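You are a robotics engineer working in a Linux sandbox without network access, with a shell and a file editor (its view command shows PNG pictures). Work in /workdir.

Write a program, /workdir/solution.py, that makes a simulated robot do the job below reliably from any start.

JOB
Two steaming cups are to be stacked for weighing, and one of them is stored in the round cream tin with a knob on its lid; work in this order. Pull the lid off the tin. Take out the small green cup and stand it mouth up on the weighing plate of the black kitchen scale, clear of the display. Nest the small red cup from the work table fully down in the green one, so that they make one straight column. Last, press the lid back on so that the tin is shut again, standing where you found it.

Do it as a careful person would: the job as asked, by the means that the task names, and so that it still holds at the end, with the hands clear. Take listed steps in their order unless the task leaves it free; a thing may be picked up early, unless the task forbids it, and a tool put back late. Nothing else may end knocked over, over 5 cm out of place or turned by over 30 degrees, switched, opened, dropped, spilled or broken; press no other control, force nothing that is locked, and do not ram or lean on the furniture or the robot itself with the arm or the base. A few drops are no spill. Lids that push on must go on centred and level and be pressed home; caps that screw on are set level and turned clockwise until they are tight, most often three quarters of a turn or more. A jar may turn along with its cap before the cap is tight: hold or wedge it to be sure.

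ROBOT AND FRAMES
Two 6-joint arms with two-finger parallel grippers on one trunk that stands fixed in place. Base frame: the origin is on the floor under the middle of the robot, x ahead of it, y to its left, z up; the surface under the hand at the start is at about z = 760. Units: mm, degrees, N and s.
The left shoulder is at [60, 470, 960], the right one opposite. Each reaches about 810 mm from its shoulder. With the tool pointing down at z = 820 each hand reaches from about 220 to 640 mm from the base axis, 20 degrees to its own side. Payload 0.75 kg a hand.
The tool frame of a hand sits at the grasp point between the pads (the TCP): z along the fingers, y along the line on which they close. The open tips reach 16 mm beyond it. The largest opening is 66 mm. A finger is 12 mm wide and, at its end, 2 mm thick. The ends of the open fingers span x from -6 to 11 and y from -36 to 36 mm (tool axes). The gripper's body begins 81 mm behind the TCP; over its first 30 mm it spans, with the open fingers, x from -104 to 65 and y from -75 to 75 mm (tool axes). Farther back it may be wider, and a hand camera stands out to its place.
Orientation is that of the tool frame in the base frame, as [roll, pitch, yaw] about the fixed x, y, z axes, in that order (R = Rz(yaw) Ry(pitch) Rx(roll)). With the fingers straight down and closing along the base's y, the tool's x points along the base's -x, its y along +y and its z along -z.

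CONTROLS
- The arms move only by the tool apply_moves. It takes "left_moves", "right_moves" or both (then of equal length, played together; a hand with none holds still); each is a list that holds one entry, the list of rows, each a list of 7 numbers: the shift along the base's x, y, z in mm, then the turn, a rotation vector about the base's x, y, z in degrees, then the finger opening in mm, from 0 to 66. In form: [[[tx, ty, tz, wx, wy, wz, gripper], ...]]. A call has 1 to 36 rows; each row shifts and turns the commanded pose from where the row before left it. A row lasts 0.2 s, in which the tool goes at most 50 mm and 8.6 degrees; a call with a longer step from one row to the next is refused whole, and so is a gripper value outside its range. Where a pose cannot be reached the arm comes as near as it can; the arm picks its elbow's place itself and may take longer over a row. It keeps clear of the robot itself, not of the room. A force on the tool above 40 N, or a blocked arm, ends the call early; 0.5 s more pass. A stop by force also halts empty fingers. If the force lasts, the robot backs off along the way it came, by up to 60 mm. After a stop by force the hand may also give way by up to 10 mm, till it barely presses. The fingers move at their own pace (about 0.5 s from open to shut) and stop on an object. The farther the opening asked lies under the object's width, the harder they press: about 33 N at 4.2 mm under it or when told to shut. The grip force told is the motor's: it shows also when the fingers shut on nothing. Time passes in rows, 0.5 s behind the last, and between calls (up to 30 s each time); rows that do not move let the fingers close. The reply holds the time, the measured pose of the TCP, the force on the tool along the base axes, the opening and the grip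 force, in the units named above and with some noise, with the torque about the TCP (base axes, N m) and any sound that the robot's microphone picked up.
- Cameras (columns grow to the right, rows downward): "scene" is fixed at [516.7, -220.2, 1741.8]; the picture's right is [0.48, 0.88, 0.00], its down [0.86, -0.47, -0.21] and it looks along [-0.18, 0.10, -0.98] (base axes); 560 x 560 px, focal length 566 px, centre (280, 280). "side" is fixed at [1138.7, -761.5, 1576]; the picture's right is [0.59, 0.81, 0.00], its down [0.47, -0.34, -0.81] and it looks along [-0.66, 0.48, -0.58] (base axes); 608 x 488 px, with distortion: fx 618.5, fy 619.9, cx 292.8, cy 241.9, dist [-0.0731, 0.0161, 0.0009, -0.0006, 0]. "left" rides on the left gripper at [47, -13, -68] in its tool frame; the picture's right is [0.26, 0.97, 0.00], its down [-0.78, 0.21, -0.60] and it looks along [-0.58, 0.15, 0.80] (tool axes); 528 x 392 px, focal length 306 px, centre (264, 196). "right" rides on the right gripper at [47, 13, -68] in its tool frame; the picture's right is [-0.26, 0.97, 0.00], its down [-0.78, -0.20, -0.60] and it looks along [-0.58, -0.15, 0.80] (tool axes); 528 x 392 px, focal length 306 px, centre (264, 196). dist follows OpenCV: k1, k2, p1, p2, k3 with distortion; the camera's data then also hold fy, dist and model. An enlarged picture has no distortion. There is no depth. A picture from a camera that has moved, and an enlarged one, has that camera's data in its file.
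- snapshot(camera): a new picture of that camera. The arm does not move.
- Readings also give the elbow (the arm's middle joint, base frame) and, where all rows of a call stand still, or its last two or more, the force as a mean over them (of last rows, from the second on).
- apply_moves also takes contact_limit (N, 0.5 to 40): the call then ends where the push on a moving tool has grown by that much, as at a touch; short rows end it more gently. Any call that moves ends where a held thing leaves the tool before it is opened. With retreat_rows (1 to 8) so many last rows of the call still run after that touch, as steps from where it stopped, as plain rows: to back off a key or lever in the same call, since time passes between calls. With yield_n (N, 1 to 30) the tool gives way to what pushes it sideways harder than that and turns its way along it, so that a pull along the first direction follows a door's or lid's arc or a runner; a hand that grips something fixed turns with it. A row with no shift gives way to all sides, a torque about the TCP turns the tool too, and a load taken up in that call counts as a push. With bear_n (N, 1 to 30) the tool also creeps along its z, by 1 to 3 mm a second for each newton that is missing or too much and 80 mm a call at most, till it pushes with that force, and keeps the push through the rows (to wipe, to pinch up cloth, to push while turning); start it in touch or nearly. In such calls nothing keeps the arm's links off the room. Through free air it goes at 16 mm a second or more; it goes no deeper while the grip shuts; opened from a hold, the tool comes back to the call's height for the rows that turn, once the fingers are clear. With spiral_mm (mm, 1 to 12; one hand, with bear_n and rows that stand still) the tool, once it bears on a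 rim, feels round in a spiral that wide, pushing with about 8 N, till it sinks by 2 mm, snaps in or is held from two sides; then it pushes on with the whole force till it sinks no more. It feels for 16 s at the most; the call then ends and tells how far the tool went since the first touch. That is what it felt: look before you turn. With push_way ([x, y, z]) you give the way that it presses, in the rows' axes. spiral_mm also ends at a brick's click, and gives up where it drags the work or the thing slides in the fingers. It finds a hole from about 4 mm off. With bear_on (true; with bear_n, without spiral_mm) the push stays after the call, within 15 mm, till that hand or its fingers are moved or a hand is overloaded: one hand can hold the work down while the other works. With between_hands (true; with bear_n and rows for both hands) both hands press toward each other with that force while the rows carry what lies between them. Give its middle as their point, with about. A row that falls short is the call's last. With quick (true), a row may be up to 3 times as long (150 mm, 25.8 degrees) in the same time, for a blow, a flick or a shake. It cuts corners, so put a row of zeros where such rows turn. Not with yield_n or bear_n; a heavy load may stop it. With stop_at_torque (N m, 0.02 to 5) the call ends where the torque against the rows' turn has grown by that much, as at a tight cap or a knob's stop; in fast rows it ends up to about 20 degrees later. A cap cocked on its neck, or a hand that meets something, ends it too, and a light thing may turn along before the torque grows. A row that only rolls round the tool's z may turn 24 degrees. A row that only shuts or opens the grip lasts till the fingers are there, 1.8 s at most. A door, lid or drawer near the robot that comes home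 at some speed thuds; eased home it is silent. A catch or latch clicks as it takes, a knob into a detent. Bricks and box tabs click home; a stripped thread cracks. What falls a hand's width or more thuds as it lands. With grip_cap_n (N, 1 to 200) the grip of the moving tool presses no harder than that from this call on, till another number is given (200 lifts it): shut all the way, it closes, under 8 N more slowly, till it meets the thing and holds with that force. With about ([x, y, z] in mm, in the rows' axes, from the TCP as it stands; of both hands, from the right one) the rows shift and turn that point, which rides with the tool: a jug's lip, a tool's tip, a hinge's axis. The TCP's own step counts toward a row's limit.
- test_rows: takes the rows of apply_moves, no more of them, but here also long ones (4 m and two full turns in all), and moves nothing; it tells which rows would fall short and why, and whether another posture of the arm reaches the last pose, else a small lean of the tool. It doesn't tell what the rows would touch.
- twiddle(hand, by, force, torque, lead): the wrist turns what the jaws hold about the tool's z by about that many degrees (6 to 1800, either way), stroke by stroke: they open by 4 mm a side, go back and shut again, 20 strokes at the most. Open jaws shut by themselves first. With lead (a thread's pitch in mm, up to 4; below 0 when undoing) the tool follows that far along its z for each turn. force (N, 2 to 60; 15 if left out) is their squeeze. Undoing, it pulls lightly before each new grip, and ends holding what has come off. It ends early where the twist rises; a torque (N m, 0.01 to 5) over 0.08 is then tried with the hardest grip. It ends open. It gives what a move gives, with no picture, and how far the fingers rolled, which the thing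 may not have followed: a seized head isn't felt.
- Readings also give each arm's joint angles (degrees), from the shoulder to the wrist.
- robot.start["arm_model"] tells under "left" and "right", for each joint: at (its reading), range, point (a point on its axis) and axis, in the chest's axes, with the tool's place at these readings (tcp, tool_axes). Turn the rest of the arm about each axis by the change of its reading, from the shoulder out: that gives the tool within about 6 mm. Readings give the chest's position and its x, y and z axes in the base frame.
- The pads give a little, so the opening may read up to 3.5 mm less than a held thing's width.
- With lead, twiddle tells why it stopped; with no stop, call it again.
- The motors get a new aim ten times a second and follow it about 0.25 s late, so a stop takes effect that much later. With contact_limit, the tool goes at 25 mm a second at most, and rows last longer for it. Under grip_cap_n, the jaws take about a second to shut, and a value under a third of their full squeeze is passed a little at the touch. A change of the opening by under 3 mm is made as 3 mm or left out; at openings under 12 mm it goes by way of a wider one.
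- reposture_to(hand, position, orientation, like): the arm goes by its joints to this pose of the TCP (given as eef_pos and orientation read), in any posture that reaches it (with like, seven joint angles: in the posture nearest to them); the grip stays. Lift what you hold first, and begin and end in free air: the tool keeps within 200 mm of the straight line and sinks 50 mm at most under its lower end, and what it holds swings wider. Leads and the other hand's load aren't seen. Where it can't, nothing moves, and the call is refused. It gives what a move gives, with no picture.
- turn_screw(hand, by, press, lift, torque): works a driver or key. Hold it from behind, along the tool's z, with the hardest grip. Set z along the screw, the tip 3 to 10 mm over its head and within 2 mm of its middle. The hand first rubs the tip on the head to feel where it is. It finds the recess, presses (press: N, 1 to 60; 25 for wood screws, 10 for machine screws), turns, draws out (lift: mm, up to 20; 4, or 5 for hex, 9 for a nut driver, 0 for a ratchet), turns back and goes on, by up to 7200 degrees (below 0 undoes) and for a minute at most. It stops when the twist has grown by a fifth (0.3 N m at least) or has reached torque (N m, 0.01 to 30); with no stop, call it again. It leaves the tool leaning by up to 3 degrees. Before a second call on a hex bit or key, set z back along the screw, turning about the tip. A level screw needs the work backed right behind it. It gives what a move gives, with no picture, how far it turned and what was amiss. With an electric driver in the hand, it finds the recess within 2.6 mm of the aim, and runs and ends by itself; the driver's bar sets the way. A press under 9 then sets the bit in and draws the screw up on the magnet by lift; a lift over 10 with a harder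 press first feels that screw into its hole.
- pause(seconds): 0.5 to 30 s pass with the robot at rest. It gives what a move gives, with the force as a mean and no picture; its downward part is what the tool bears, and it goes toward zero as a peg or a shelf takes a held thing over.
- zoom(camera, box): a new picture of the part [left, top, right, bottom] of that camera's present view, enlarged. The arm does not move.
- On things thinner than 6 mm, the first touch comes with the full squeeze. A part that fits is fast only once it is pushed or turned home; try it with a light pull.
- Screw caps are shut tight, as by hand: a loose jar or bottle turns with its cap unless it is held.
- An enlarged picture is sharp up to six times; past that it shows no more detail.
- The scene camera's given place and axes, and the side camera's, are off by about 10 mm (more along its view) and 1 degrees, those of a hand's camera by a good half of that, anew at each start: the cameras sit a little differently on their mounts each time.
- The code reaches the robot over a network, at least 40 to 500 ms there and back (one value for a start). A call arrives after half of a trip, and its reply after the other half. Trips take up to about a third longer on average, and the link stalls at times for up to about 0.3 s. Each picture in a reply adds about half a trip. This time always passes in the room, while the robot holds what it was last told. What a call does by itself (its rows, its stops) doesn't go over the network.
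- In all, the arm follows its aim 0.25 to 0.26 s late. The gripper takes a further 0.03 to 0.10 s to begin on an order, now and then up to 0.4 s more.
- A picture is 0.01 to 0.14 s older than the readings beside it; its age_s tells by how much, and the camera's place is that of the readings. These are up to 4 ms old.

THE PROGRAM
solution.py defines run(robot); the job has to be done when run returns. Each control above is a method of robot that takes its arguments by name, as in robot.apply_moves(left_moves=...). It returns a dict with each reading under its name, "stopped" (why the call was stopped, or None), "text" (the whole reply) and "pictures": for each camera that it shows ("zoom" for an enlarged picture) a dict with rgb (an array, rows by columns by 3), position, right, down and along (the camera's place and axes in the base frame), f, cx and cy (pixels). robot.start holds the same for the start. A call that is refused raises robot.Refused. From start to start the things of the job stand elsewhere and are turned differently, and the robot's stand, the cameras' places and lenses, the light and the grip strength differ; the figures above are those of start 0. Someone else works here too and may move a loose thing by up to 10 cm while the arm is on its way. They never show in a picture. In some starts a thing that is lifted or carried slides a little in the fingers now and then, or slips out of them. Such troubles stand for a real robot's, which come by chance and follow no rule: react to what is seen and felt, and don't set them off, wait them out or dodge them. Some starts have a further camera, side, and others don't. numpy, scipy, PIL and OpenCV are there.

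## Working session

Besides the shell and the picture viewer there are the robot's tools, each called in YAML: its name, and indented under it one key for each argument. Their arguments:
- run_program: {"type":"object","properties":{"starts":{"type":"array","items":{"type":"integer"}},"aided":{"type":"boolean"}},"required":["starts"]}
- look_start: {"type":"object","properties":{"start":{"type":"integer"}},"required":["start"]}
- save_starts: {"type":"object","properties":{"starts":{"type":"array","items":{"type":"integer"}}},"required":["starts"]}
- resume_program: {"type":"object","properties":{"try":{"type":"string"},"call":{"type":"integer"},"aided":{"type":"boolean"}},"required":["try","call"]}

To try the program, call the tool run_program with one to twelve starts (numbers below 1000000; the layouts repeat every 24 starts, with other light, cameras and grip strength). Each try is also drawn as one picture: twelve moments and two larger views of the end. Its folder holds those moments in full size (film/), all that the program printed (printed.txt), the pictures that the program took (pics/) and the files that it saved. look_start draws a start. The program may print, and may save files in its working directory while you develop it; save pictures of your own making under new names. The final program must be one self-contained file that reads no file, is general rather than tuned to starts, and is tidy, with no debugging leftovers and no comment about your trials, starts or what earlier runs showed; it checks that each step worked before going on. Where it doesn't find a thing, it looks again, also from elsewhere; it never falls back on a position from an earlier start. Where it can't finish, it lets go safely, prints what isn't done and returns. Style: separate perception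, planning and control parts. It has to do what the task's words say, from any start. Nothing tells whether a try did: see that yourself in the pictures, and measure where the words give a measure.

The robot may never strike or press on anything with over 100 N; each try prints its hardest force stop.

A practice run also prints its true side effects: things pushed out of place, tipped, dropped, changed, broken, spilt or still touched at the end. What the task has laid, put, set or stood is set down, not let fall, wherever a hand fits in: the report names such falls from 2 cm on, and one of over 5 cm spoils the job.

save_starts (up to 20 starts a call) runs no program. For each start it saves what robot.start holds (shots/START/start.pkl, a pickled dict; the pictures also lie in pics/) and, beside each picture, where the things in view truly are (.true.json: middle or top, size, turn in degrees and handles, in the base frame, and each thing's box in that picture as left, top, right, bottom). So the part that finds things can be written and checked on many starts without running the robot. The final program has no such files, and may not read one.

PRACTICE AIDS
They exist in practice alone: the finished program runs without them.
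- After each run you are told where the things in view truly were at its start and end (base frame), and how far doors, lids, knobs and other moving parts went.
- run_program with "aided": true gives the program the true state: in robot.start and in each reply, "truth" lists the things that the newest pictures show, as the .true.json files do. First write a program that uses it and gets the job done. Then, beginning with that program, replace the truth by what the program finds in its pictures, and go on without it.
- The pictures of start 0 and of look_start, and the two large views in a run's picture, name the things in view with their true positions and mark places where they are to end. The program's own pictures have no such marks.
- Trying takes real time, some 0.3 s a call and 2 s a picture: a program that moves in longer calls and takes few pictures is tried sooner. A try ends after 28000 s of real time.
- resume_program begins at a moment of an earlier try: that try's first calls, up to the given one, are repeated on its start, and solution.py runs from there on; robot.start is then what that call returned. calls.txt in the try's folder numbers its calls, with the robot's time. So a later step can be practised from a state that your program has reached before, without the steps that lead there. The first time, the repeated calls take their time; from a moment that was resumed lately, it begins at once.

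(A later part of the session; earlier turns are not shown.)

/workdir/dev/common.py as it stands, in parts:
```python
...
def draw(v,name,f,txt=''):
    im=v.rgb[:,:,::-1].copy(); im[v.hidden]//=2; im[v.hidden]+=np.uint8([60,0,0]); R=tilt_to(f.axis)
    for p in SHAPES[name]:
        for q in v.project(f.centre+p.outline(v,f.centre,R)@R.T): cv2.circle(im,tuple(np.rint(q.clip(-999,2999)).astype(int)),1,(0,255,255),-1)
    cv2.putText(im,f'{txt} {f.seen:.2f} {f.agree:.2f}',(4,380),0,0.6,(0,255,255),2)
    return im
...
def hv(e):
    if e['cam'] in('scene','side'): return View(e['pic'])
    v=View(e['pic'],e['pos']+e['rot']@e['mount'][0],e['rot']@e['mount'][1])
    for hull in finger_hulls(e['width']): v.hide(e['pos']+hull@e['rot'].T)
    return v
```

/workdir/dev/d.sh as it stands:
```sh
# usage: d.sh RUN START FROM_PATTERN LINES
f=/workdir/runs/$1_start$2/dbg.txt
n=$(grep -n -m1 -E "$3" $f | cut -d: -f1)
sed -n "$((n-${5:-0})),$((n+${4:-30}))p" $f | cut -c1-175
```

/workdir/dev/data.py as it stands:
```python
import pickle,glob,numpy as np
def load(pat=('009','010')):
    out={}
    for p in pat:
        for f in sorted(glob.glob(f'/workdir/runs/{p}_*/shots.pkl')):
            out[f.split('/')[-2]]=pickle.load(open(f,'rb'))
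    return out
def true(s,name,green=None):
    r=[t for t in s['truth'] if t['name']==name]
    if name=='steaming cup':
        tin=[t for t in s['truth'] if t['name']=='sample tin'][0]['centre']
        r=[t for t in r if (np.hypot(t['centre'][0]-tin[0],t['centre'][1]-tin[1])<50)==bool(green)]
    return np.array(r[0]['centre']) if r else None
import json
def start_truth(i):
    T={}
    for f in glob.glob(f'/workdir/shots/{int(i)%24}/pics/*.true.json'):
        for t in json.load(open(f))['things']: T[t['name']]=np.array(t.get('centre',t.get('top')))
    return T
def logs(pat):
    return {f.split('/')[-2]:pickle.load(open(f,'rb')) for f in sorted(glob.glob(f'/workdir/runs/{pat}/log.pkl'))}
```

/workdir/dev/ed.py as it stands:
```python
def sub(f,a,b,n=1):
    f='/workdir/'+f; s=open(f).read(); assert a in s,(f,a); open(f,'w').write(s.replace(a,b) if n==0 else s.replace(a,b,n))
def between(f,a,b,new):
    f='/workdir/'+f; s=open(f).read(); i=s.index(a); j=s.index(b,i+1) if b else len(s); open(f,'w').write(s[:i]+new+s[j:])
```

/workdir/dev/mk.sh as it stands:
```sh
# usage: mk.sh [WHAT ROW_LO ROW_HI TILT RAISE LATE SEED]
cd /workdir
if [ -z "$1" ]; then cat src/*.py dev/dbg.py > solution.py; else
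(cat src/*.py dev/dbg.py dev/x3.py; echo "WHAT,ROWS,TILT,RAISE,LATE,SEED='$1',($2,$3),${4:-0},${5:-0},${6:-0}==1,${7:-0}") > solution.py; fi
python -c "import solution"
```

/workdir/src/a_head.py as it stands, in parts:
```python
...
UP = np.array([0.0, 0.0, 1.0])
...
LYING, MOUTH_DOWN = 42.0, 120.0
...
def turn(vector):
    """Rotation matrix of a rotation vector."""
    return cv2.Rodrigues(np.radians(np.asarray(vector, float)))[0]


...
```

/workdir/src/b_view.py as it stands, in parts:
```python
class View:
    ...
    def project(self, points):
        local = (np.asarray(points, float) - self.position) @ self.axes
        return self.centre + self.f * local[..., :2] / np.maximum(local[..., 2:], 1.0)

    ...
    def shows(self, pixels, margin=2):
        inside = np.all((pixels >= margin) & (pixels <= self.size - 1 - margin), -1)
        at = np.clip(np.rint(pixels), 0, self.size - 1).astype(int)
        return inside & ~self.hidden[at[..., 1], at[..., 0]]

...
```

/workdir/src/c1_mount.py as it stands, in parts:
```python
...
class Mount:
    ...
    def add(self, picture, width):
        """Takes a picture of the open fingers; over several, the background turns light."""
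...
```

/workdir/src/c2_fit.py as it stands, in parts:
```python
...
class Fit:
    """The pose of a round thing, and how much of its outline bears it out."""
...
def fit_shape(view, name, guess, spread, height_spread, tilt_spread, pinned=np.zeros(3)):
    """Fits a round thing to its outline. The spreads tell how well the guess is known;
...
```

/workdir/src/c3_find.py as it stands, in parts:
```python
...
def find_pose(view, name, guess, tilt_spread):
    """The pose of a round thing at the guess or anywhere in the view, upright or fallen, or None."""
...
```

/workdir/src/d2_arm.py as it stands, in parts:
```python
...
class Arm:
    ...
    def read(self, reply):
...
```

run_program:
  starts: [24,29,30,31]
  aided: true

```text
start 24: the program ran to its end; ended at 312 s after 227 calls; force stops 0; side effects: none; picture: runs/029_start24/film.png
truly, at the start (base frame, mm): sample tin middle [526.0, -360.0, 800.0], turned -90.0 degrees; kitchen scale pan top [544.0, -160.0, 778.0], turned -90.0 degrees; steaming cup middle [403.0, 39.0, 775.0], turned -106.0 degrees; lid middle [526.0, -360.0, 848.0], turned -90.0 degrees; kitchen scale tare button middle [440.0, -215.0, 779.0], slid to -0.0 (shut 0.0, open 2.0); raw noodle nest middle [317.0, 255.0, 769.0]; kitchen scale middle [526.0, -160.0, 769.0], turned -90.0 degrees; raw noodle nest middle [257.0, 313.0, 769.0]; noodle press plunger middle [439.0, 328.0, 800.0], turned -127.0 degrees; noodle press barrel middle [405.0, 355.0, 799.0], turned -127.0 degrees
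truly, at the end (base frame, mm): sample tin middle [528.0, -361.0, 800.0], turned -90.0 degrees; steaming cup middle [546.0, -157.0, 793.0], turned -82.0 degrees; kitchen scale pan top [544.0, -160.0, 778.0], turned -90.0 degrees; steaming cup middle [546.0, -157.0, 804.0], turned 177.0 degrees; cup top [546.0, -157.0, 782.0], turned -82.0 degrees; lid middle [528.0, -361.0, 848.0], turned -90.0 degrees; noodle press barrel middle [405.0, 355.0, 799.0], turned -127.0 degrees; mesh steaming mat middle [355.0, 356.0, 767.0], its own corners [[271.0, 507.0, 774.0], [219.0, 244.0, 774.0], [489.0, 262.0, 765.0], [493.0, 494.0, 773.0]], 100% lying open; bamboo tray middle [376.0, 349.0, 765.0], turned -57.0 degrees; raw noodle nest middle [257.0, 313.0, 769.0]; noodle press plunger middle [439.0, 328.0, 800.0], turned -127.0 degrees; raw noodle nest middle [317.0, 255.0, 769.0]; kitchen scale tare button middle [440.0, -215.0, 779.0], slid to -0.0 (shut 0.0, open 2.0)
truly, parts that move: kitchen scale tare button slides from 0 (shut) to 2 (open) mm: -0 at the start, -0 to -0 on the way, -0 at the end; dial turns from 0 (shut) to 355 (open) degrees: 0 at the start, 0 to 0 on the way, 0 at the end
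Trying DROP green [ 536.3 -244.   897.6] cup[506,-228,793] cup[403,39,775] lid[576,-585,78 | forced | the red cup is not where it was seen | The job is done.

start 29: the program ran to its end; ended at 278 s after 207 calls; force stops 0; side effects: none; picture: runs/029_start29/film.png
truly, at the start (base frame, mm): sample tin middle [450.0, -126.0, 800.0], turned -90.0 degrees; kitchen scale pan top [468.0, 74.0, 778.0], turned -90.0 degrees; steaming cup middle [432.0, 214.0, 775.0], turned 150.0 degrees; kitchen scale middle [450.0, 74.0, 769.0], turned -90.0 degrees; lid middle [450.0, -126.0, 848.0], turned -90.0 degrees; kitchen scale tare button middle [364.0, 19.0, 779.0], slid to -0.0 (shut 0.0, open 2.0); raw noodle nest middle [317.0, 455.0, 769.0]; noodle press plunger middle [439.0, 528.0, 800.0], turned -127.0 degrees; noodle press barrel middle [405.0, 555.0, 799.0], turned -127.0 degrees; raw noodle nest middle [257.0, 513.0, 769.0]; oil brush middle [750.0, 140.0, 766.0], turned -82.0 degrees; bamboo tray middle [376.0, 549.0, 765.0], turned -57.0 degrees
truly, at the end (base frame, mm): sample tin middle [455.0, -124.0, 800.0], turned -90.0 degrees; steaming cup middle [474.0, 61.0, 793.0], turned -163.0 degrees; kitchen scale pan top [468.0, 74.0, 778.0], turned -90.0 degrees; steaming cup middle [474.0, 61.0, 805.0], turned -178.0 degrees; cup top [474.0, 61.0, 782.0], turned -163.0 degrees; die cap middle [370.0, 582.0, 797.0], turned -127.0 degrees; noodle press barrel middle [405.0, 555.0, 799.0], turned -127.0 degrees; raw noodle nest middle [317.0, 455.0, 769.0]; raw noodle nest middle [257.0, 513.0, 769.0]; noodle press plunger middle [439.0, 528.0, 800.0], turned -127.0 degrees; raw noodle nest middle [351.0, 577.0, 768.0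]; mesh steaming mat middle [355.0, 556.0, 767.0], its own corners [[271.0, 707.0, 774.0], [219.0, 444.0, 774.0], [489.0, 462.0, 765.0], [493.0, 694.0, 773.0]], 100% lying open; bamboo tray middle [376.0, 549.0, 765.0], turned -57.0 degrees; raw noodle nest middle [273.0, 614.0, 769.0]; raw noodle nest middle [340.0, 672.0, 770.0]; raw noodle nest middle [432.0, 671.0, 770.0]
truly, parts that move: kitchen scale tare button slides from 0 (shut) to 2 (open) mm: -0 at the start, -0 to -0 on the way, -0 at the end; dial turns from 0 (shut) to 355 (open) degrees: 0 at the start, 0 to 0 on the way, 0 at the end
Trying DROP green [466.9 -50.4 896.3] cup[520,-45,775] cup[432,214,775] lid[476,-367,782] | forced | The job is done.

start 30: the program ran to its end; ended at 2025 s after 1044 calls; force stops 0; side effects: none; picture: runs/029_start30/film.png
truly, at the start (base frame, mm): sample tin middle [378.0, -110.0, 800.0], turned -90.0 degrees; kitchen scale pan top [396.0, 90.0, 778.0], turned -90.0 degrees; steaming cup middle [257.0, 229.0, 775.0], turned -152.0 degrees; lid middle [378.0, -110.0, 848.0], turned -90.0 degrees; kitchen scale middle [378.0, 90.0, 769.0], turned -90.0 degrees; kitchen scale tare button middle [292.0, 35.0, 779.0], slid to -0.0 (shut 0.0, open 2.0); raw noodle nest middle [317.0, 505.0, 769.0]; noodle press plunger middle [440.0, 578.0, 800.0], turned -127.0 degrees
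truly, at the end (base frame, mm): sample tin middle [383.0, -114.0, 800.0], turned -94.0 degrees; steaming cup middle [400.0, 80.0, 793.0], turned -70.0 degrees; kitchen scale pan top [396.0, 90.0, 778.0], turned -90.0 degrees; steaming cup middle [400.0, 80.0, 805.0], turned -138.0 degrees; cup top [400.0, 80.0, 782.0], turned -70.0 degrees; raw noodle nest middle [317.0, 505.0, 769.0]; noodle press barrel middle [405.0, 605.0, 799.0], turned -127.0 degrees; raw noodle nest middle [257.0, 563.0, 769.0]; die cap middle [370.0, 632.0, 797.0], turned -127.0 degrees; noodle press plunger middle [440.0, 578.0, 800.0], turned -127.0 degrees; mesh steaming mat middle [355.0, 606.0, 767.0], its own corners [[271.0, 757.0, 774.0], [219.0, 494.0, 774.0], [490.0, 512.0, 765.0], [494.0, 744.0, 773.0]], 100% lying open; bamboo tray middle [376.0, 599.0, 765.0], turned -57.0 degrees; raw noodle nest middle [351.0, 627.0, 768.0]; raw noodle nest middle [273.0, 664.0, 769.0]; raw noodle nest middle [340.0, 722.0, 770.0]; raw noodle nest middle [433.0, 721.0, 770.0]
truly, parts that move: kitchen scale tare button slides from 0 (shut) to 2 (open) mm: -0 at the start, -0 to -0 on the way, -0 at the end; dial turns from 0 (shut) to 355 (open) degrees: 0 at the start, 0 to 0 on the way, 0 at the end
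Trying DROP green [387.8 -29.3 897.5] cup[415,-16,784]/155 cup[257,229,775] lid[417,-329,7 | forced | the green cup has fallen over | the green cup is not to be found | the green cup is not where it was seen | The job is done.

start 31: the program ran to its end; ended at 361 s after 226 calls; force stops 0; side effects: none; picture: runs/029_start31/film.png
truly, at the start (base frame, mm): sample tin middle [420.0, -160.0, 800.0], turned -90.0 degrees; kitchen scale pan top [438.0, 40.0, 778.0], turned -90.0 degrees; steaming cup middle [261.0, 182.0, 775.0], turned 37.0 degrees; lid middle [420.0, -160.0, 848.0], turned -90.0 degrees; kitchen scale middle [420.0, 40.0, 769.0], turned -90.0 degrees; kitchen scale tare button middle [334.0, -15.0, 779.0], slid to -0.0 (shut 0.0, open 2.0); raw noodle nest middle [317.0, 455.0, 769.0]; noodle press plunger middle [440.0, 528.0, 800.0], turned -127.0 degrees
truly, at the end (base frame, mm): sample tin middle [421.0, -159.0, 800.0], turned -90.0 degrees; steaming cup middle [442.0, 37.0, 793.0], turned 63.0 degrees; kitchen scale pan top [438.0, 40.0, 778.0], turned -90.0 degrees; steaming cup middle [442.0, 37.0, 804.0], turned 101.0 degrees; cup top [442.0, 37.0, 782.0], turned 63.0 degrees; die cap middle [370.0, 582.0, 797.0], turned -127.0 degrees; noodle press barrel middle [405.0, 555.0, 799.0], turned -127.0 degrees; raw noodle nest middle [317.0, 455.0, 769.0]; raw noodle nest middle [257.0, 513.0, 769.0]; noodle press plunger middle [440.0, 528.0, 800.0], turned -127.0 degrees; raw noodle nest middle [351.0, 577.0, 768.0]; mesh steaming mat middle [355.0, 556.0, 767.0], its own corners [[271.0, 707.0, 774.0], [219.0, 444.0, 774.0], [490.0, 462.0, 765.0], [494.0, 694.0, 773.0]], 100% lying open; bamboo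 tray middle [376.0, 549.0, 765.0], turned -57.0 degrees; raw noodle nest middle [273.0, 614.0, 769.0]; raw noodle nest middle [340.0, 672.0, 770.0]; raw noodle nest middle [433.0, 671.0, 770.0]
truly, parts that move: kitchen scale tare button slides from 0 (shut) to 2 (open) mm: -0 at the start, -0 to -0 on the way, -0 at the end; dial turns from 0 (shut) to 355 (open) degrees: 0 at the start, 0 to 0 on the way, 0 at the end
Trying DROP green [432.3 -84.9 898.9] cup[513,-165,775] cup[261,182,775] lid[431,-356,782] | forced | the red cup is not where it was seen | The job is done.
```

```bash
cd /workdir && sh dev/d.sh 029 30 DROP 3000 | grep -v "^     fit" | grep -E "Trying|   at|tip_up|turn_over|take_cup" | cut -c1-150 | sed 's/skew \[[^]]*\]//; s/ale\[.*//; s/cup\[257,229,775\]//' | head -50; echo; for s in 24 31; do sh dev/d.sh 029 $s "red cup is not where" 6 9 | cut -c1-150; done
```

```text
Trying DROP green [387.8 -29.3 897.5] cup[415,-16,784]/155  lid[417,-329,782]
Trying again: forced
   at [414.8 -17.  787.9] /16.5 right   tin[378,-110,800] cup[415,-16,784]/155  
 #92 t=143 take_cup green right
   at [420.2  -9.  772.8] /154.6 right   tin[378,-110,800] cup[415,-16,784]/155  
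Trying again: the green cup has fallen over
Trying again: the green cup is not to be found
Trying again: the green cup is not to be found
Trying again: the green cup is not to be found
   at [422.3  -8.4 768.6] /161.7 right   tin[378,-110,800] cup[415,-16,784]/155  
 #281 t=522 turn_over green right
Trying again: the green cup is not where it was seen
Trying again: the green cup is not to be found
Trying again: the green cup is not to be found
Trying again: the green cup is not to be found
Trying again: the green cup is not to be found
Trying again: the green cup is not to be found
Trying again: the green cup is not to be found
Trying again: the green cup is not to be found
   at [422.6  -8.2 768.1] /160.0 right   tin[378,-111,800] cup[415,-16,784]/155  
 #628 t=1234 turn_over green right
Trying again: the green cup is not where it was seen
   at [421.9  -8.4 768.5] /161.1 right   tin[380,-113,800] cup[415,-16,784]/155  
 #638 t=1256 turn_over green right
Trying again: the green cup is not where it was seen
Trying again: the green cup is not to be found
   at [422.2  -8.2 768.4] /161.9 right   tin[380,-113,800] cup[415,-16,784]/155  
 #700 t=1389 turn_over green right
Trying again: the green cup is not where it was seen
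   at [421.8  -8.5 768.4] /159.7 right   tin[380,-113,800] cup[415,-16,784]/155  
 #711 t=1414 turn_over green right
Trying again: the green cup is not where it was seen
Trying again: the green cup is not to be found
Trying again: the green cup is not to be found
Trying again: the green cup is not to be found
   at [420.   -8.9 772.5] /154.3 right   tin[380,-113,800] cup[415,-16,784]/155  
 #889 t=1786 turn_over green right
   at [422.8 -23.  788.2] /59.9 right   tin[381,-116,800] cup[406,-19,783]/61  
 #914 t=1832 tip_upright green right
   at [385.1 -24.9 790.3] /0.1 right   tin[381,-116,800] cup[380,-22,775]  
 #926 t=1857 take_cup green left
   at [382.4 -18.9 790.7] /0.2 left   tin[381,-116,800] cup[380,-22,775]  
   at [401.2  82.6 810.2] /0.4 left   tin[381,-116,800] cup[399,79,793]  
   at [259.8 231.4 791.1] /0.1 left   tin[381,-116,800] cup[399,79,793]  
 #969 t=1919 take_cup red left
   at [260.2 231.6 790.8] /0.1 left   tin[381,-116,800] cup[399,79,793]  
   at [ 418.5 -330.8  798.1] /0.0 right   tin[381,-116,800] cup[400,80,793] cup[400,80,805]/2 lid[417,-329,782]
   at [ 384.5 -118.8  839.1] /0.4 right   tin[381,-116,800] cup[400,80,793] cup[400,80,805]/2 lid[417,-329,782] 
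   at [ 418.7 -330.8  797.8] /0.0 right   tin[381,-116,800] cup[400,80,793] cup[400,80,805]/2 lid[417,-329,782]
   at [ 386.6 -117.6  864.2] /0.0 right   tin[383,-114,800] cup[400,80,793] cup[400,80,805]/2 lid[383,-114,848] 

 #116 t=153 locate red
     fit #124 red [409.3  45.2 787.6] d [26.8 -2.3 -2.4] ax [-2. -2.] /3 1.00 0.90 
     fit #124 red [409.3  45.2 787.7] d [  1.8  -2.3 -14.3] ax [-1.9 -2.1] /3 1.00 0.89 
   at [405.1  40.9 786.9] /0.3 left skew [-2.4 -0.4  0. ]  tin[525,-360,800] cup[546,-157,793] cup[403,39,775] ale[526,-160,769] lid[576,-585,782]
 #124 t=165 take_cup red right
 #124 t=165 locate red
     fit #129 red [402.3  37.6 787.1] d [-2.8 -3.2  0.2] ax [1.6 0.3] /2 1.00 0.81 
     fit #129 red [402.3  37.6 787.2] d [  2.3   2.6 -14.8] ax [1.6 0.4] /2 1.00 0.81 
   at [405.5  38.3 788.9] /0.3 right skew [ 0.5 -0.3  0. ]  tin[525,-360,800] cup[546,-157,793] cup[403,39,775] ale[526,-160,769]
Trying again: the red cup is not where it was seen
 #133 t=181 recover
#138 t=187 nest_red
 #138 t=187 locate red
     fit #142 red [423.   90.8 788.8] d [  3.   -1.7 -13.2] ax [-0.5 -1.9] /2 1.00 0.94 
     fit #144 red [421.1  87.7 789.1] d [-0.6  1.   1.4] ax [ 0.4 -0.5] /1 1.00 0.94 
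     fit #144 red [421.1  87.7 789.1] d [  1.1  -2.3 -12.9] ax [ 0.4 -0.6] /1 1.00 0.93 
 #128 t=212 locate red
     fit #131 red [261.4 179.6 790. ] d [-18.6  22.1  -0. ] ax [ 0.4 -0.2] /0 1.00 0.91 
     fit #131 red [261.4 179.6 789.9] d [  1.4  -0.4 -12.1] ax [ 0.4 -0.1] /0 1.00 0.94 
   at [262.2 179.4 790. ] /0.1 left skew [0.4 0.4 0. ]  tin[420,-160,800] cup[443,38,793] cup[261,182,775] ale[420,40,769] lid[431,-356,782]
 #131 t=217 take_cup red left
 #131 t=217 locate red
     fit #133 red [262.6 179.2 789.9] d [ 0.5 -0.2 -0.1] ax [-0.6  0.1] /1 1.00 0.91 
     fit #133 red [262.6 179.2 789.9] d [  0.1  -0.8 -12.1] ax [-0.6  0.1] /1 1.00 0.90 
   at [261.8 179.4 789.7] /0.3 left skew [0.2 0.6 0. ]  tin[420,-160,800] cup[443,38,793] cup[261,182,775] ale[420,40,769] lid[431,-356,782]
Trying again: the red cup is not where it was seen
 #138 t=227 recover
#143 t=236 nest_red
 #143 t=236 locate red
     fit #145 red [256.3  79.8 786.4] d [  1.3  -5.2 -15.6] ax [0.6 0.5] /1 0.70 0.81 
     fit #147 red [254.7  82.9 789.8] d [-3.1  1.9  4.2] ax [-0.8 -0.6] /1 1.00 0.92 
     fit #147 red [254.7  82.9 789.8] d [ -0.3   0.4 -12.2] ax [-0.7 -0.5] /1 1.00 0.91 
```

```bash
cd /workdir && cat dev/common.py | head -40; sh dev/d.sh 029 30 "has fallen over" 34 | cut -c1-120
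```

```text
import sys,time; sys.path.insert(0,'/workdir/dev')
import glob as _g
exec(''.join(open(f).read() for f in sorted(_g.glob('/workdir/src/[a-c]*.py'))))
from data import *; from mont import mont
np.set_printoptions(precision=1,suppress=True,linewidth=200)
def draw(v,name,f,txt=''):
    im=v.rgb[:,:,::-1].copy(); im[v.hidden]//=2; im[v.hidden]+=np.uint8([60,0,0]); R=tilt_to(f.axis)
    for p in SHAPES[name]:
        for q in v.project(f.centre+p.outline(v,f.centre,R)@R.T): cv2.circle(im,tuple(np.rint(q.clip(-999,2999)).astype(int)),1,(0,255,255),-1)
    cv2.putText(im,f'{txt} {f.seen:.2f} {f.agree:.2f}',(4,380),0,0.6,(0,255,255),2)
    return im
def mounts(k,S):
    M={}
    for side in ('right','left'):
        ss=[s for s in S if s['side']==side and s['cam']==side and s['width']>65][:3]
        M[side]=Mount(ss[0]['pic'],ss[0]['pos'],ss[0]['rot'])
        for s in ss[:2]: M[side].add(s['pic'],s['width'])
        if not M[side].measured: print(k,side,'NOT MEASURED')
    return M
def hv(e):
    if e['cam'] in('scene','side'): return View(e['pic'])
    v=View(e['pic'],e['pos']+e['rot']@e['mount'][0],e['rot']@e['mount'][1])
    for hull in finger_hulls(e['width']): v.hide(e['pos']+hull@e['rot'].T)
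    return v
Trying again: the green cup has fallen over
 #137 t=235 recover
#137 t=235 place_green
 #137 t=235 locate green
     fit #139 green [424.8  -3.9 768.6] d [ 4.5  5.1 -4.2] ax [-0.3 -1. ] /1 1.00 0.48 BAD
     fit #139 green [418.7  -6.2 769.1] d [  4.2  -1.4 -31.3] ax [-32.6  -6.6] /36 1.00 0.48 BAD
     fit #139 green [418.   -7.1 770.5] d [  5.7  -0.1 -29.9] ax [-33.8  -7.1] /37 1.00 0.54 
     fit #139 green [416.  -11.8 777. ] d [  4.5  -1.8 -23.4] ax [-35.4 -15.2] /42 1.00 0.57 
     fit #139 green [415.8 -12.4 777.9] d [  3.5   0.6 -22.5] ax [-35.1 -16.6] /43 1.00 0.62 
     fit #139 green [418.5 -12.3 777.8] d [  4.    2.9 -22.6] ax [ -1.8 -21.1] /22 1.00 0.60 
     fit #139 green [418.3 -12.5 778.3] d [  0.8   3.5 -22.1] ax [ -0.7 -20.9] /21 1.00 0.63 
     fit #139 green [414.2 -18.5 789.7] d [ -6.3  -3.3 -10.7] ax [  6.1 -20.8] /22 1.00 0.49 BAD
     fit #139 green [413.8 -19.1 790.7] d [-8.9 -6.1 -9.7] ax [  6.7 -20.8] /22 1.00 0.49 BAD
     fit #139 green [424.   -3.6 767.5] d [  1.2  -2.7 -28.3] ax [27.4 48.1] /75 1.00 0.46 BAD
     fit #139 green [422.6  -0.3 773.8] d [  5.1  -0.8 -22. ] ax [ 3.3 53.7] /70 1.00 0.47 BAD
     fit #139 green [415.9 -11.2 776.2] d [  8.9  -1.2 -19.6] ax [-36.3 -13.4] /42 1.00 0.52 
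     fit #139 green [414.  -15.5 783.1] d [  5.6  -0.2 -12.7] ax [-36.7 -19.6] /47 1.00 0.42 BAD
     fit #139 green [420.   -8.6 770.6] d [  7.7  10.5 -25.2] ax [-29.5 -41.5] /63 1.00 0.42 BAD
     fit #139 green [421.3  -7.1 768.5] d [ 3.6  2.9 -9.5] ax [13.4  1.4] /166 1.00 0.58 
     fit #139 green [420.5  -7.8 769.7] d [-0.8 -0.7  1.2] ax [14.4  0.4] /165 1.00 0.51 
     fit #144 green [425.1  -4.4 769.9] d [  7.6   5.6 -32.1] ax [-0.5  0.3] /1 1.00 0.41 BAD
     fit #144 green [425.   -4.4 769.4] d [ 0.2  0.1 -0.7] ax [-2.9 -1.1] /3 1.00 0.46 BAD
     fit #144 green [427.8  -2.9 768.4] d [  5.1   4.1 -31.9] ax [6.5 1.9] /7 1.00 0.47 BAD
     fit #144 green [426.   -3.5 769.8] d [  5.5   1.3 -30.6] ax [4.  5.4] /7 1.00 0.42 BAD
     fit #144 green [423.9  -4.8 772. ] d [  6.4  -0.8 -28.4] ax [1.2 6.1] /6 1.00 0.43 BAD
     fit #144 green [416.8  -9.2 774.9] d [  4.5  -2.2 -25.5] ax [-38.1  -7.4] /43 1.00 0.58 
     fit #144 green [415.8 -11.9 779.1] d [  4.3  -1.9 -21.3] ax [-37.4 -13.1] /44 1.00 0.60 
     fit #144 green [415.9 -11.9 779. ] d [  3.6   1.1 -21.4] ax [-36.8 -13.5] /43 1.00 0.57 
     fit #144 green [418.5 -12.  779.3] d [  4.    3.2 -21.1] ax [ -2.8 -19.2] /20 1.00 0.59 
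     fit #144 green [418.8 -11.2 777.4] d [  1.3   4.8 -22.9] ax [ -0.9 -21.8] /22 1.00 0.57 
     fit #144 green [414.8 -17.  789.9] d [ -5.7  -1.8 -10.5] ax [  9.9 -20.4] /23 1.00 0.42 BAD
     fit #144 green [411.7 -19.7 795.5] d [-11.   -6.7  -4.9] ax [  7.4 -19.4] /21 1.00 0.47 BAD
     fit #144 green [422.7 -12.4 781.9] d [ -5.3  -2.4 -13.9] ax [41.9 -4.9] /47 1.00 0.46 BAD
     fit #144 green [432.2   5.3 760.6] d [  9.4   6.2 -35.2] ax [20.9 40.8] /53 1.00 0.54 
     fit #144 green [425.2   0.7 762.8] d [  7.7   0.2 -33. ] ax [ 1.8 53.1] /68 1.00 0.64 
```

```bash
cd /workdir && cat > /tmp/e1.py <<'EOF'
import sys; sys.path.insert(0,'/workdir/dev')
from ed import *
between('src/c2_fit.py','\n\nLEANINGS =','\n\ndef body_points','''
LEANINGS = {"red": (30, 61, 158), "green": (30, 61, 158), "lid": (20, 40), "tin": ()}
''')
between('src/c2_fit.py','    axes = [turn(UP * azimuth)','\n\nclass Fit','''    return [turn(UP * azimuth) @ turn([0, tilt, 0]) @ UP
            for tilt in LEANINGS[name] for azimuth in range(0, 360, 60 if tilt > MOUTH_DOWN else 30)]
''')
between('src/c2_fit.py','    fit = max((fit_shape(view, name, guess, spread','    return fit if merit','''    fits = sorted((fit_shape(view, name, guess, spread, height_spread, tilt_spread) for guess in guesses), key=merit)
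    fits += [fit_shape(view, name, fit, 4, 8, tilt_spread) for fit in fits[-1 - len(fits) // 8:] if 0.3 < fit.agree < 0.8]
    fit = max(fits, key=merit)
''')
EOF
python /tmp/e1.py; cat > dev/t14.py <<'EOF'
from common import *
import pickle
L=pickle.load(open('/workdir/runs/029_start30/log.pkl','rb'))
ims=[]; seen=set()
for e in L:
    if e['cam'] in('scene','side') or not 88<e['n']<900 or e['load']: continue
    v=hv(e); c=np.array([420,-9,772.])
    if not v.shows(v.project(c[None]),40)[0]: continue
    key=tuple((e['pos']/15).round())
    if key in seen: continue
    seen.add(key)
    t=time.time(); f=find_pose(v,'green',np.array([417,-12,789.]),2.5)
    print(e['n'],e['cam'],e['tag'],e['pos'],f and (f.centre,round(f.tilt),round(f.agree,2)),'%.1f s'%(time.time()-t))
    if len(ims)<4: ims.append(draw(v,'green',f or Fit(c),str(e['n'])))
cv2.imwrite('/workdir/view/a.png',np.vstack([np.hstack(ims[:2]),np.hstack(ims[2:4])]))
EOF
cd dev && python t14.py
```

```text
89 right locate [371.9 -60.3 926.9] (array([419.3,  -9.5, 773.2]), 155, np.float64(0.72)) 1.7 s
94 right locate [387.9 -52.1 928. ] (array([419.7,  -9.9, 772.7]), 155, np.float64(0.73)) 1.7 s
99 right locate [367.  -54.2 926.2] (array([419.7,  -9.1, 772.3]), 154, np.float64(0.78)) 1.6 s
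109 right locate [ 269.4 -235.2 1056.8] None 0.1 s
113 left locate [ 278.8  149.4 1056.5] (array([411.5,  -5. , 793. ]), 32, np.float64(0.74)) 1.3 s
115 left locate [ 275.9  153.8 1055.1] None 1.2 s
117 left locate [ 281.7  150.3 1059.2] None 1.2 s
120 right locate [366.1 -44.3 928.1] (array([420.1,  -8.9, 772.7]), 155, np.float64(0.79)) 1.6 s
129 right locate [ 425.8 -221.7 1053.9] None 1.3 s
134 left locate [ 410.2  150.9 1052.4] None 1.5 s
139 right locate [383.5 -53.6 921.7] (array([419.4, -10. , 773. ]), 155, np.float64(0.73)) 1.7 s
158 left locate [368.7  53.4 934.4] (array([413.7,  -5. , 769.8]), 152, np.float64(0.83)) 1.6 s
162 right locate [378.3 -51.7 917. ] (array([419.6,  -9.7, 772.9]), 155, np.float64(0.68)) 1.7 s
171 right locate [ 422.7 -217.3 1053.5] None 1.2 s
173 right locate [380.2 -51.9 939.1] (array([419.7,  -9.5, 772.8]), 155, np.float64(0.76)) 1.7 s
176 left locate [ 412.5  155.8 1054.2] None 1.4 s
178 left locate [373.3  51.6 936.3] (array([414.1,  -4.5, 769.9]), 152, np.float64(0.94)) 1.7 s
199 right locate [ 266.8 -234.6 1057.8] None 0.1 s
204 left locate [364.1  52.6 937.4] (array([414.1,  -5.8, 768.4]), 154, np.float64(0.88)) 1.6 s
213 right locate [380.7 -53.9 937.5] (array([420. ,  -9.7, 772.7]), 154, np.float64(0.7)) 1.6 s
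218 left locate [369.8  50.3 940.2] (array([413.9,  -4.5, 769.9]), 152, np.float64(0.91)) 1.6 s
230 right locate [382.9 -55.1 922.7] (array([419.4,  -9.8, 772.5]), 155, np.float64(0.74)) 1.6 s
250 left locate [364.2  49.4 935. ] (array([414.3,  -5.3, 769.3]), 153, np.float64(0.87)) 1.6 s
257 right locate [ 421.  -217.  1057.9] None 1.2 s
284 right turn_over [397.3   3.1 819.7] (array([422.2, -13.6, 773.3]), 152, np.float64(0.68)) 2.4 s
304 left locate [387.5  50.8 932.9] (array([414.4,  -4.7, 770.2]), 152, np.float64(0.94)) 1.6 s
363 right locate [384.8 -55.9 938.9] (array([419.8,  -9.7, 772.6]), 155, np.float64(0.74)) 1.5 s
389 right locate [ 263.2 -231.  1055.5] None 1.0 s
416 left locate [371.5  53.6 939.6] (array([414.1,  -4.8, 769.6]), 152, np.float64(0.88)) 1.5 s
465 right locate [380.8 -50.5 937.3] (array([419.9,  -9.7, 772.9]), 155, np.float64(0.76)) 1.5 s
511 right locate [ 423.5 -222.7 1058. ] None 1.2 s
540 left locate [384.3  53.3 939.6] (array([414.3,  -4.4, 770.3]), 152, np.float64(0.89)) 1.5 s
548 left locate [ 276.9  153.6 1060.4] None 1.3 s
582 right locate [384.6 -50.5 922.2] (array([419.6,  -9.6, 772.9]), 155, np.float64(0.76)) 1.6 s
603 left locate [366.1  47.1 942.3] (array([414. ,  -4.7, 769.6]), 152, np.float64(0.91)) 1.4 s
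615 left locate [ 418.3  159.1 1051. ] (array([409.8,  -3.6, 767.2]), 153, np.float64(0.88)) 1.3 s
631 right turn_over [397.7   1.7 818.3] (array([422.3, -13.3, 773.5]), 152, np.float64(0.72)) 2.4 s
673 right locate [378.2 -53.  917.9] (array([419.5,  -9.7, 773. ]), 155, np.float64(0.77)) 1.5 s
704 right turn_over [399.3   1.1 817.2] (array([422.3, -13.6, 773.5]), 152, np.float64(0.66)) 2.4 s
```

View /workdir/view/a.png

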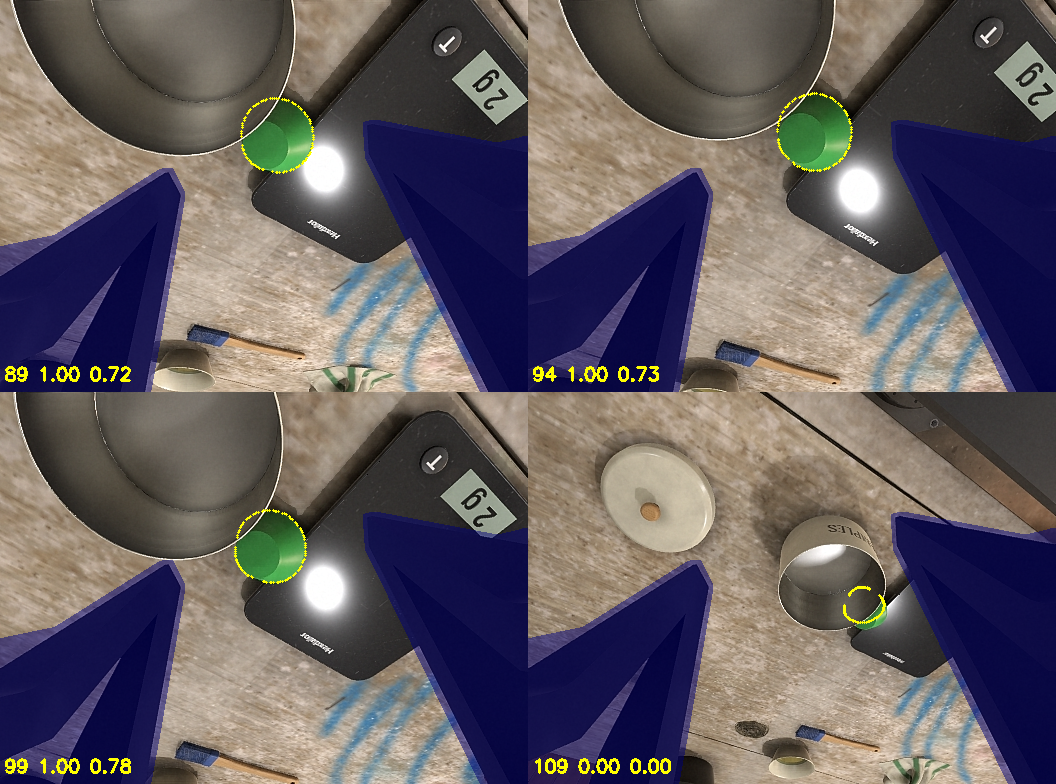

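```bash
cd /workdir && cat > dev/res.py <<'EOF'
import sys,re,glob
for d in sorted(glob.glob(f'/workdir/runs/{sys.argv[1]}_start*'),key=lambda d:int(d.split('start')[-1])):
    t=open(d+'/dbg.txt').read()
    print(d.split('/')[-1],' > '.join(m for m in re.findall(r'^ ?#\d+ t=\d+ (take_lid|take_cup|set_down|seat_lid|recover|tip_upright|turn_over|lower_into_green)',t,re.M)).replace('lower_into_green','nest').replace('take_','').replace('set_down','set'))
EOF
sh dev/mk.sh lid 6 14 0 0 0
```

```text
(no output)
```

run_program:
  starts: [32,33,34,37]
  aided: true

```text
start 32: the program ran to its end; ended at 3218 s after 1730 calls; force stops 0; side effects: none; picture: runs/030_start32/film.png
truly, at the start (base frame, mm): sample tin middle [450.0, -277.0, 800.0], turned -90.0 degrees; kitchen scale pan top [468.0, -77.0, 778.0], turned -90.0 degrees; steaming cup middle [502.0, 91.0, 775.0], turned 150.0 degrees; lid middle [450.0, -277.0, 848.0], turned -90.0 degrees; kitchen scale tare button middle [364.0, -132.0, 779.0], slid to -0.0 (shut 0.0, open 2.0); kitchen scale middle [450.0, -77.0, 769.0], turned -90.0 degrees
truly, at the end (base frame, mm): sample tin middle [450.0, -277.0, 800.0], turned -90.0 degrees; steaming cup middle [450.0, -277.0, 779.0], turned -90.0 degrees; kitchen scale pan top [468.0, -77.0, 778.0], turned -90.0 degrees; steaming cup middle [502.0, 91.0, 775.0], turned 150.0 degrees; cup top [450.0, -277.0, 768.0], turned -90.0 degrees; die cap middle [370.0, 582.0, 797.0], turned -127.0 degrees; noodle press barrel middle [405.0, 555.0, 799.0], turned -127.0 degrees; raw noodle nest middle [317.0, 455.0, 769.0]; raw noodle nest middle [257.0, 513.0, 769.0]; lid middle [445.0, -361.0, 825.0], turned -103.0 degrees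; noodle press plunger middle [440.0, 528.0, 800.0], turned -127.0 degrees; raw noodle nest middle [351.0, 577.0, 768.0]; mesh steaming mat middle [355.0, 556.0, 767.0], its own corners [[271.0, 707.0, 774.0], [219.0, 444.0, 774.0], [490.0, 462.0, 765.0], [494.0, 694.0, 773.0]], 100% lying open; bamboo tray middle [376.0, 549.0, 765.0], turned -57.0 degrees; raw noodle nest middle [273.0, 614.0, 769.0]; raw noodle nest middle [433.0, 671.0, 770.0]
truly, parts that move: kitchen scale tare button slides from 0 (shut) to 2 (open) mm: -0 at the start, -0 to -0 on the way, -0 at the end; dial turns from 0 (shut) to 355 (open) degrees: 0 at the start, 0 to 0 on the way, 0 at the end
Trying DROP lid [ 447.9 -317.1  900.4] cup[450,-277,779] cup[502,91,775] lid[445,-361,825] | forced | the lid is not to be found | the lid is not where it was seen | Not done: pull the lid off the tin; stand the green cup on the weighing plate; nest the re

start 33: the program ran to its end; ended at 3128 s after 1571 calls; force stops 0; side effects: none; picture: runs/030_start33/film.png
truly, at the start (base frame, mm): sample tin middle [328.0, -160.0, 800.0], turned -90.0 degrees; kitchen scale pan top [346.0, 40.0, 778.0], turned -90.0 degrees; steaming cup middle [315.0, 175.0, 775.0], turned 99.0 degrees; kitchen scale middle [328.0, 40.0, 769.0], turned -90.0 degrees; lid middle [328.0, -160.0, 848.0], turned -90.0 degrees; kitchen scale tare button middle [242.0, -15.0, 779.0], slid to -0.0 (shut 0.0, open 2.0); dial middle [718.0, -270.0, 808.0], turned to 0.0 degrees (shut 0.0, open 355.0); kitchen timer middle [718.0, -270.0, 777.0], turned -90.0 degrees; raw noodle nest middle [367.0, 455.0, 769.0]
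truly, at the end (base frame, mm): sample tin middle [328.0, -160.0, 800.0], turned -90.0 degrees; steaming cup middle [328.0, -160.0, 779.0], turned -90.0 degrees; kitchen scale pan top [346.0, 40.0, 778.0], turned -90.0 degrees; steaming cup middle [315.0, 175.0, 775.0], turned 99.0 degrees; cup top [328.0, -160.0, 768.0], turned -90.0 degrees; raw noodle nest middle [307.0, 513.0, 769.0]; raw noodle nest middle [367.0, 455.0, 769.0]; die cap middle [420.0, 582.0, 797.0], turned -127.0 degrees; raw noodle nest middle [323.0, 614.0, 769.0]; noodle press barrel middle [455.0, 555.0, 799.0], turned -127.0 degrees; raw noodle nest middle [401.0, 577.0, 768.0]; mesh steaming mat middle [405.0, 556.0, 767.0], its own corners [[321.0, 707.0, 774.0], [269.0, 444.0, 774.0], [539.0, 462.0, 765.0], [543.0, 694.0, 773.0]], 100% lying open; bamboo tray middle [426.0, 549.0, 765.0], turned -57.0 degrees; lid middle [348.0, -240.0, 825.0], turned -64.0 degrees; noodle press plunger middle [489.0, 528.0, 800.0], turned -127.0 degrees; raw noodle nest middle [390.0, 672.0, 770.0]
truly, parts that move: kitchen scale tare button slides from 0 (shut) to 2 (open) mm: -0 at the start, -0 to -0 on the way, -0 at the end; dial turns from 0 (shut) to 355 (open) degrees: 0 at the start, 0 to 0 on the way, 0 at the end
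Trying DROP lid [ 333.8 -178.5  901.5] cup[328,-160,779] cup[315,175,775] lid[348,-240,825 | forced | the lid is not to be found | Not done: pull the lid off the tin; stand the green cup on the weighing plate; nest the re

start 34: the program ran to its end; ended at 318 s after 238 calls; force stops 0; side effects: none; picture: runs/030_start34/film.png
truly, at the start (base frame, mm): sample tin middle [450.0, -294.0, 800.0], turned -90.0 degrees; kitchen scale pan top [468.0, -94.0, 778.0], turned -90.0 degrees; steaming cup middle [318.0, 148.0, 775.0], turned 56.0 degrees; lid middle [450.0, -294.0, 848.0], turned -90.0 degrees; kitchen scale tare button middle [364.0, -149.0, 779.0], slid to -0.0 (shut 0.0, open 2.0); kitchen scale middle [450.0, -94.0, 769.0], turned -90.0 degrees
truly, at the end (base frame, mm): sample tin middle [451.0, -294.0, 800.0], turned -90.0 degrees; steaming cup middle [476.0, -93.0, 793.0], turned -47.0 degrees; kitchen scale pan top [468.0, -94.0, 778.0], turned -90.0 degrees; steaming cup middle [476.0, -93.0, 804.0], turned 55.0 degrees; cup top [476.0, -93.0, 782.0], turned -47.0 degrees; raw noodle nest middle [317.0, 505.0, 769.0]; noodle press barrel middle [405.0, 605.0, 799.0], turned -127.0 degrees; raw noodle nest middle [257.0, 563.0, 769.0]; lid middle [451.0, -294.0, 848.0], turned -90.0 degrees; noodle press plunger middle [439.0, 578.0, 800.0], turned -127.0 degrees; mesh steaming mat middle [355.0, 606.0, 767.0], its own corners [[271.0, 757.0, 774.0], [219.0, 494.0, 774.0], [489.0, 512.0, 765.0], [493.0, 744.0, 773.0]], 100% lying open; bamboo tray middle [376.0, 599.0, 765.0], turned -57.0 degrees; raw noodle nest middle [340.0, 722.0, 770.0]
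truly, parts that move: kitchen scale tare button slides from 0 (shut) to 2 (open) mm: -0 at the start, -0 to -0 on the way, -0 at the end; dial turns from 0 (shut) to 355 (open) degrees: 0 at the start, 0 to 0 on the way, 0 at the end
Trying DROP lid [ 455.4 -292.6  903.4] cup[318,148,775] lid[450,-294,849] | forced | the red cup is not where it was seen | The job is done.

start 37: the program ran to its end; ended at 426 s after 280 calls; force stops 0; side effects: none; picture: runs/030_start37/film.png
truly, at the start (base frame, mm): sample tin middle [440.0, -210.0, 800.0], turned -90.0 degrees; kitchen scale pan top [458.0, -10.0, 778.0], turned -90.0 degrees; steaming cup middle [437.0, 188.0, 775.0], turned 40.0 degrees; kitchen scale tare button middle [354.0, -65.0, 779.0], slid to -0.0 (shut 0.0, open 2.0); kitchen scale middle [440.0, -10.0, 769.0], turned -90.0 degrees; lid middle [440.0, -210.0, 848.0], turned -90.0 degrees; raw noodle nest middle [467.0, 405.0, 769.0]
truly, at the end (base frame, mm): sample tin middle [441.0, -210.0, 800.0], turned -90.0 degrees; steaming cup middle [464.0, -14.0, 793.0], turned -127.0 degrees; kitchen scale pan top [458.0, -10.0, 778.0], turned -90.0 degrees; steaming cup middle [464.0, -14.0, 804.0], turned 129.0 degrees; cup top [464.0, -14.0, 782.0], turned -127.0 degrees; raw noodle nest middle [407.0, 463.0, 769.0]; raw noodle nest middle [423.0, 564.0, 769.0]; raw noodle nest middle [467.0, 405.0, 769.0]; raw noodle nest middle [501.0, 527.0, 768.0]; lid middle [441.0, -210.0, 848.0], turned -91.0 degrees; mesh steaming mat middle [505.0, 506.0, 767.0], its own corners [[421.0, 657.0, 774.0], [369.0, 394.0, 774.0], [640.0, 412.0, 765.0], [644.0, 644.0, 773.0]], 100% lying open; bamboo tray middle [526.0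, 499.0, 765.0], turned -57.0 degrees; noodle press barrel middle [555.0, 505.0, 799.0], turned -127.0 degrees; noodle press plunger middle [590.0, 478.0, 800.0], turned -127.0 degrees
truly, parts that move: kitchen scale tare button slides from 0 (shut) to 2 (open) mm: -0 at the start, -0 to -0 on the way, -0 at the end; dial turns from 0 (shut) to 355 (open) degrees: 0 at the start, 0 to 0 on the way, 0 at the end
Trying DROP lid [ 443.6 -213.4  904.3] cup[437,188,775] lid[440,-211,847] | forced | the green cup is not where it was stood | the green cup is not where it was seen | stopped in row 7 (left hand): the held thing left the tool; the commanded po | The job is done.
```

```bash
cd /workdir && python dev/res.py 030; grep -h DROP runs/030_*/dbg.txt
```

```text
030_start32 lid > set > recover > recover > recover > recover > recover > lid > recover > recover > recover > recover > recover > recover > recover > recover > recover > recover > recover > recover > recover > recover > recover > recover > recover > recover > recover > recover > recover > recover > recover > recover > recover
030_start33 lid > set > recover > recover > recover > recover > recover > recover > recover > recover > recover > recover > recover > recover > recover > recover > recover > recover > recover > recover > recover > recover > recover > recover > recover > recover > recover > recover > recover > recover > recover > recover
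030_start34 lid > set > recover > lid > set > cup > set > cup > recover > cup > set > cup > nest > lid > seat_lid
030_start37 lid > set > recover > lid > set > cup > set > cup > nest > recover > set > cup > nest > recover > nest > recover > nest > recover > cup > nest > lid > seat_lid
Trying DROP lid [ 447.9 -317.1  900.4] cup[450,-277,779] cup[502,91,775] lid[445,-361,825]/52
Trying DROP lid [ 333.8 -178.5  901.5] cup[328,-160,779] cup[315,175,775] lid[348,-240,825]/52
Trying DROP lid [ 455.4 -292.6  903.4] cup[318,148,775] lid[450,-294,849]
Trying DROP lid [ 443.6 -213.4  904.3] cup[437,188,775] lid[440,-211,847]
```

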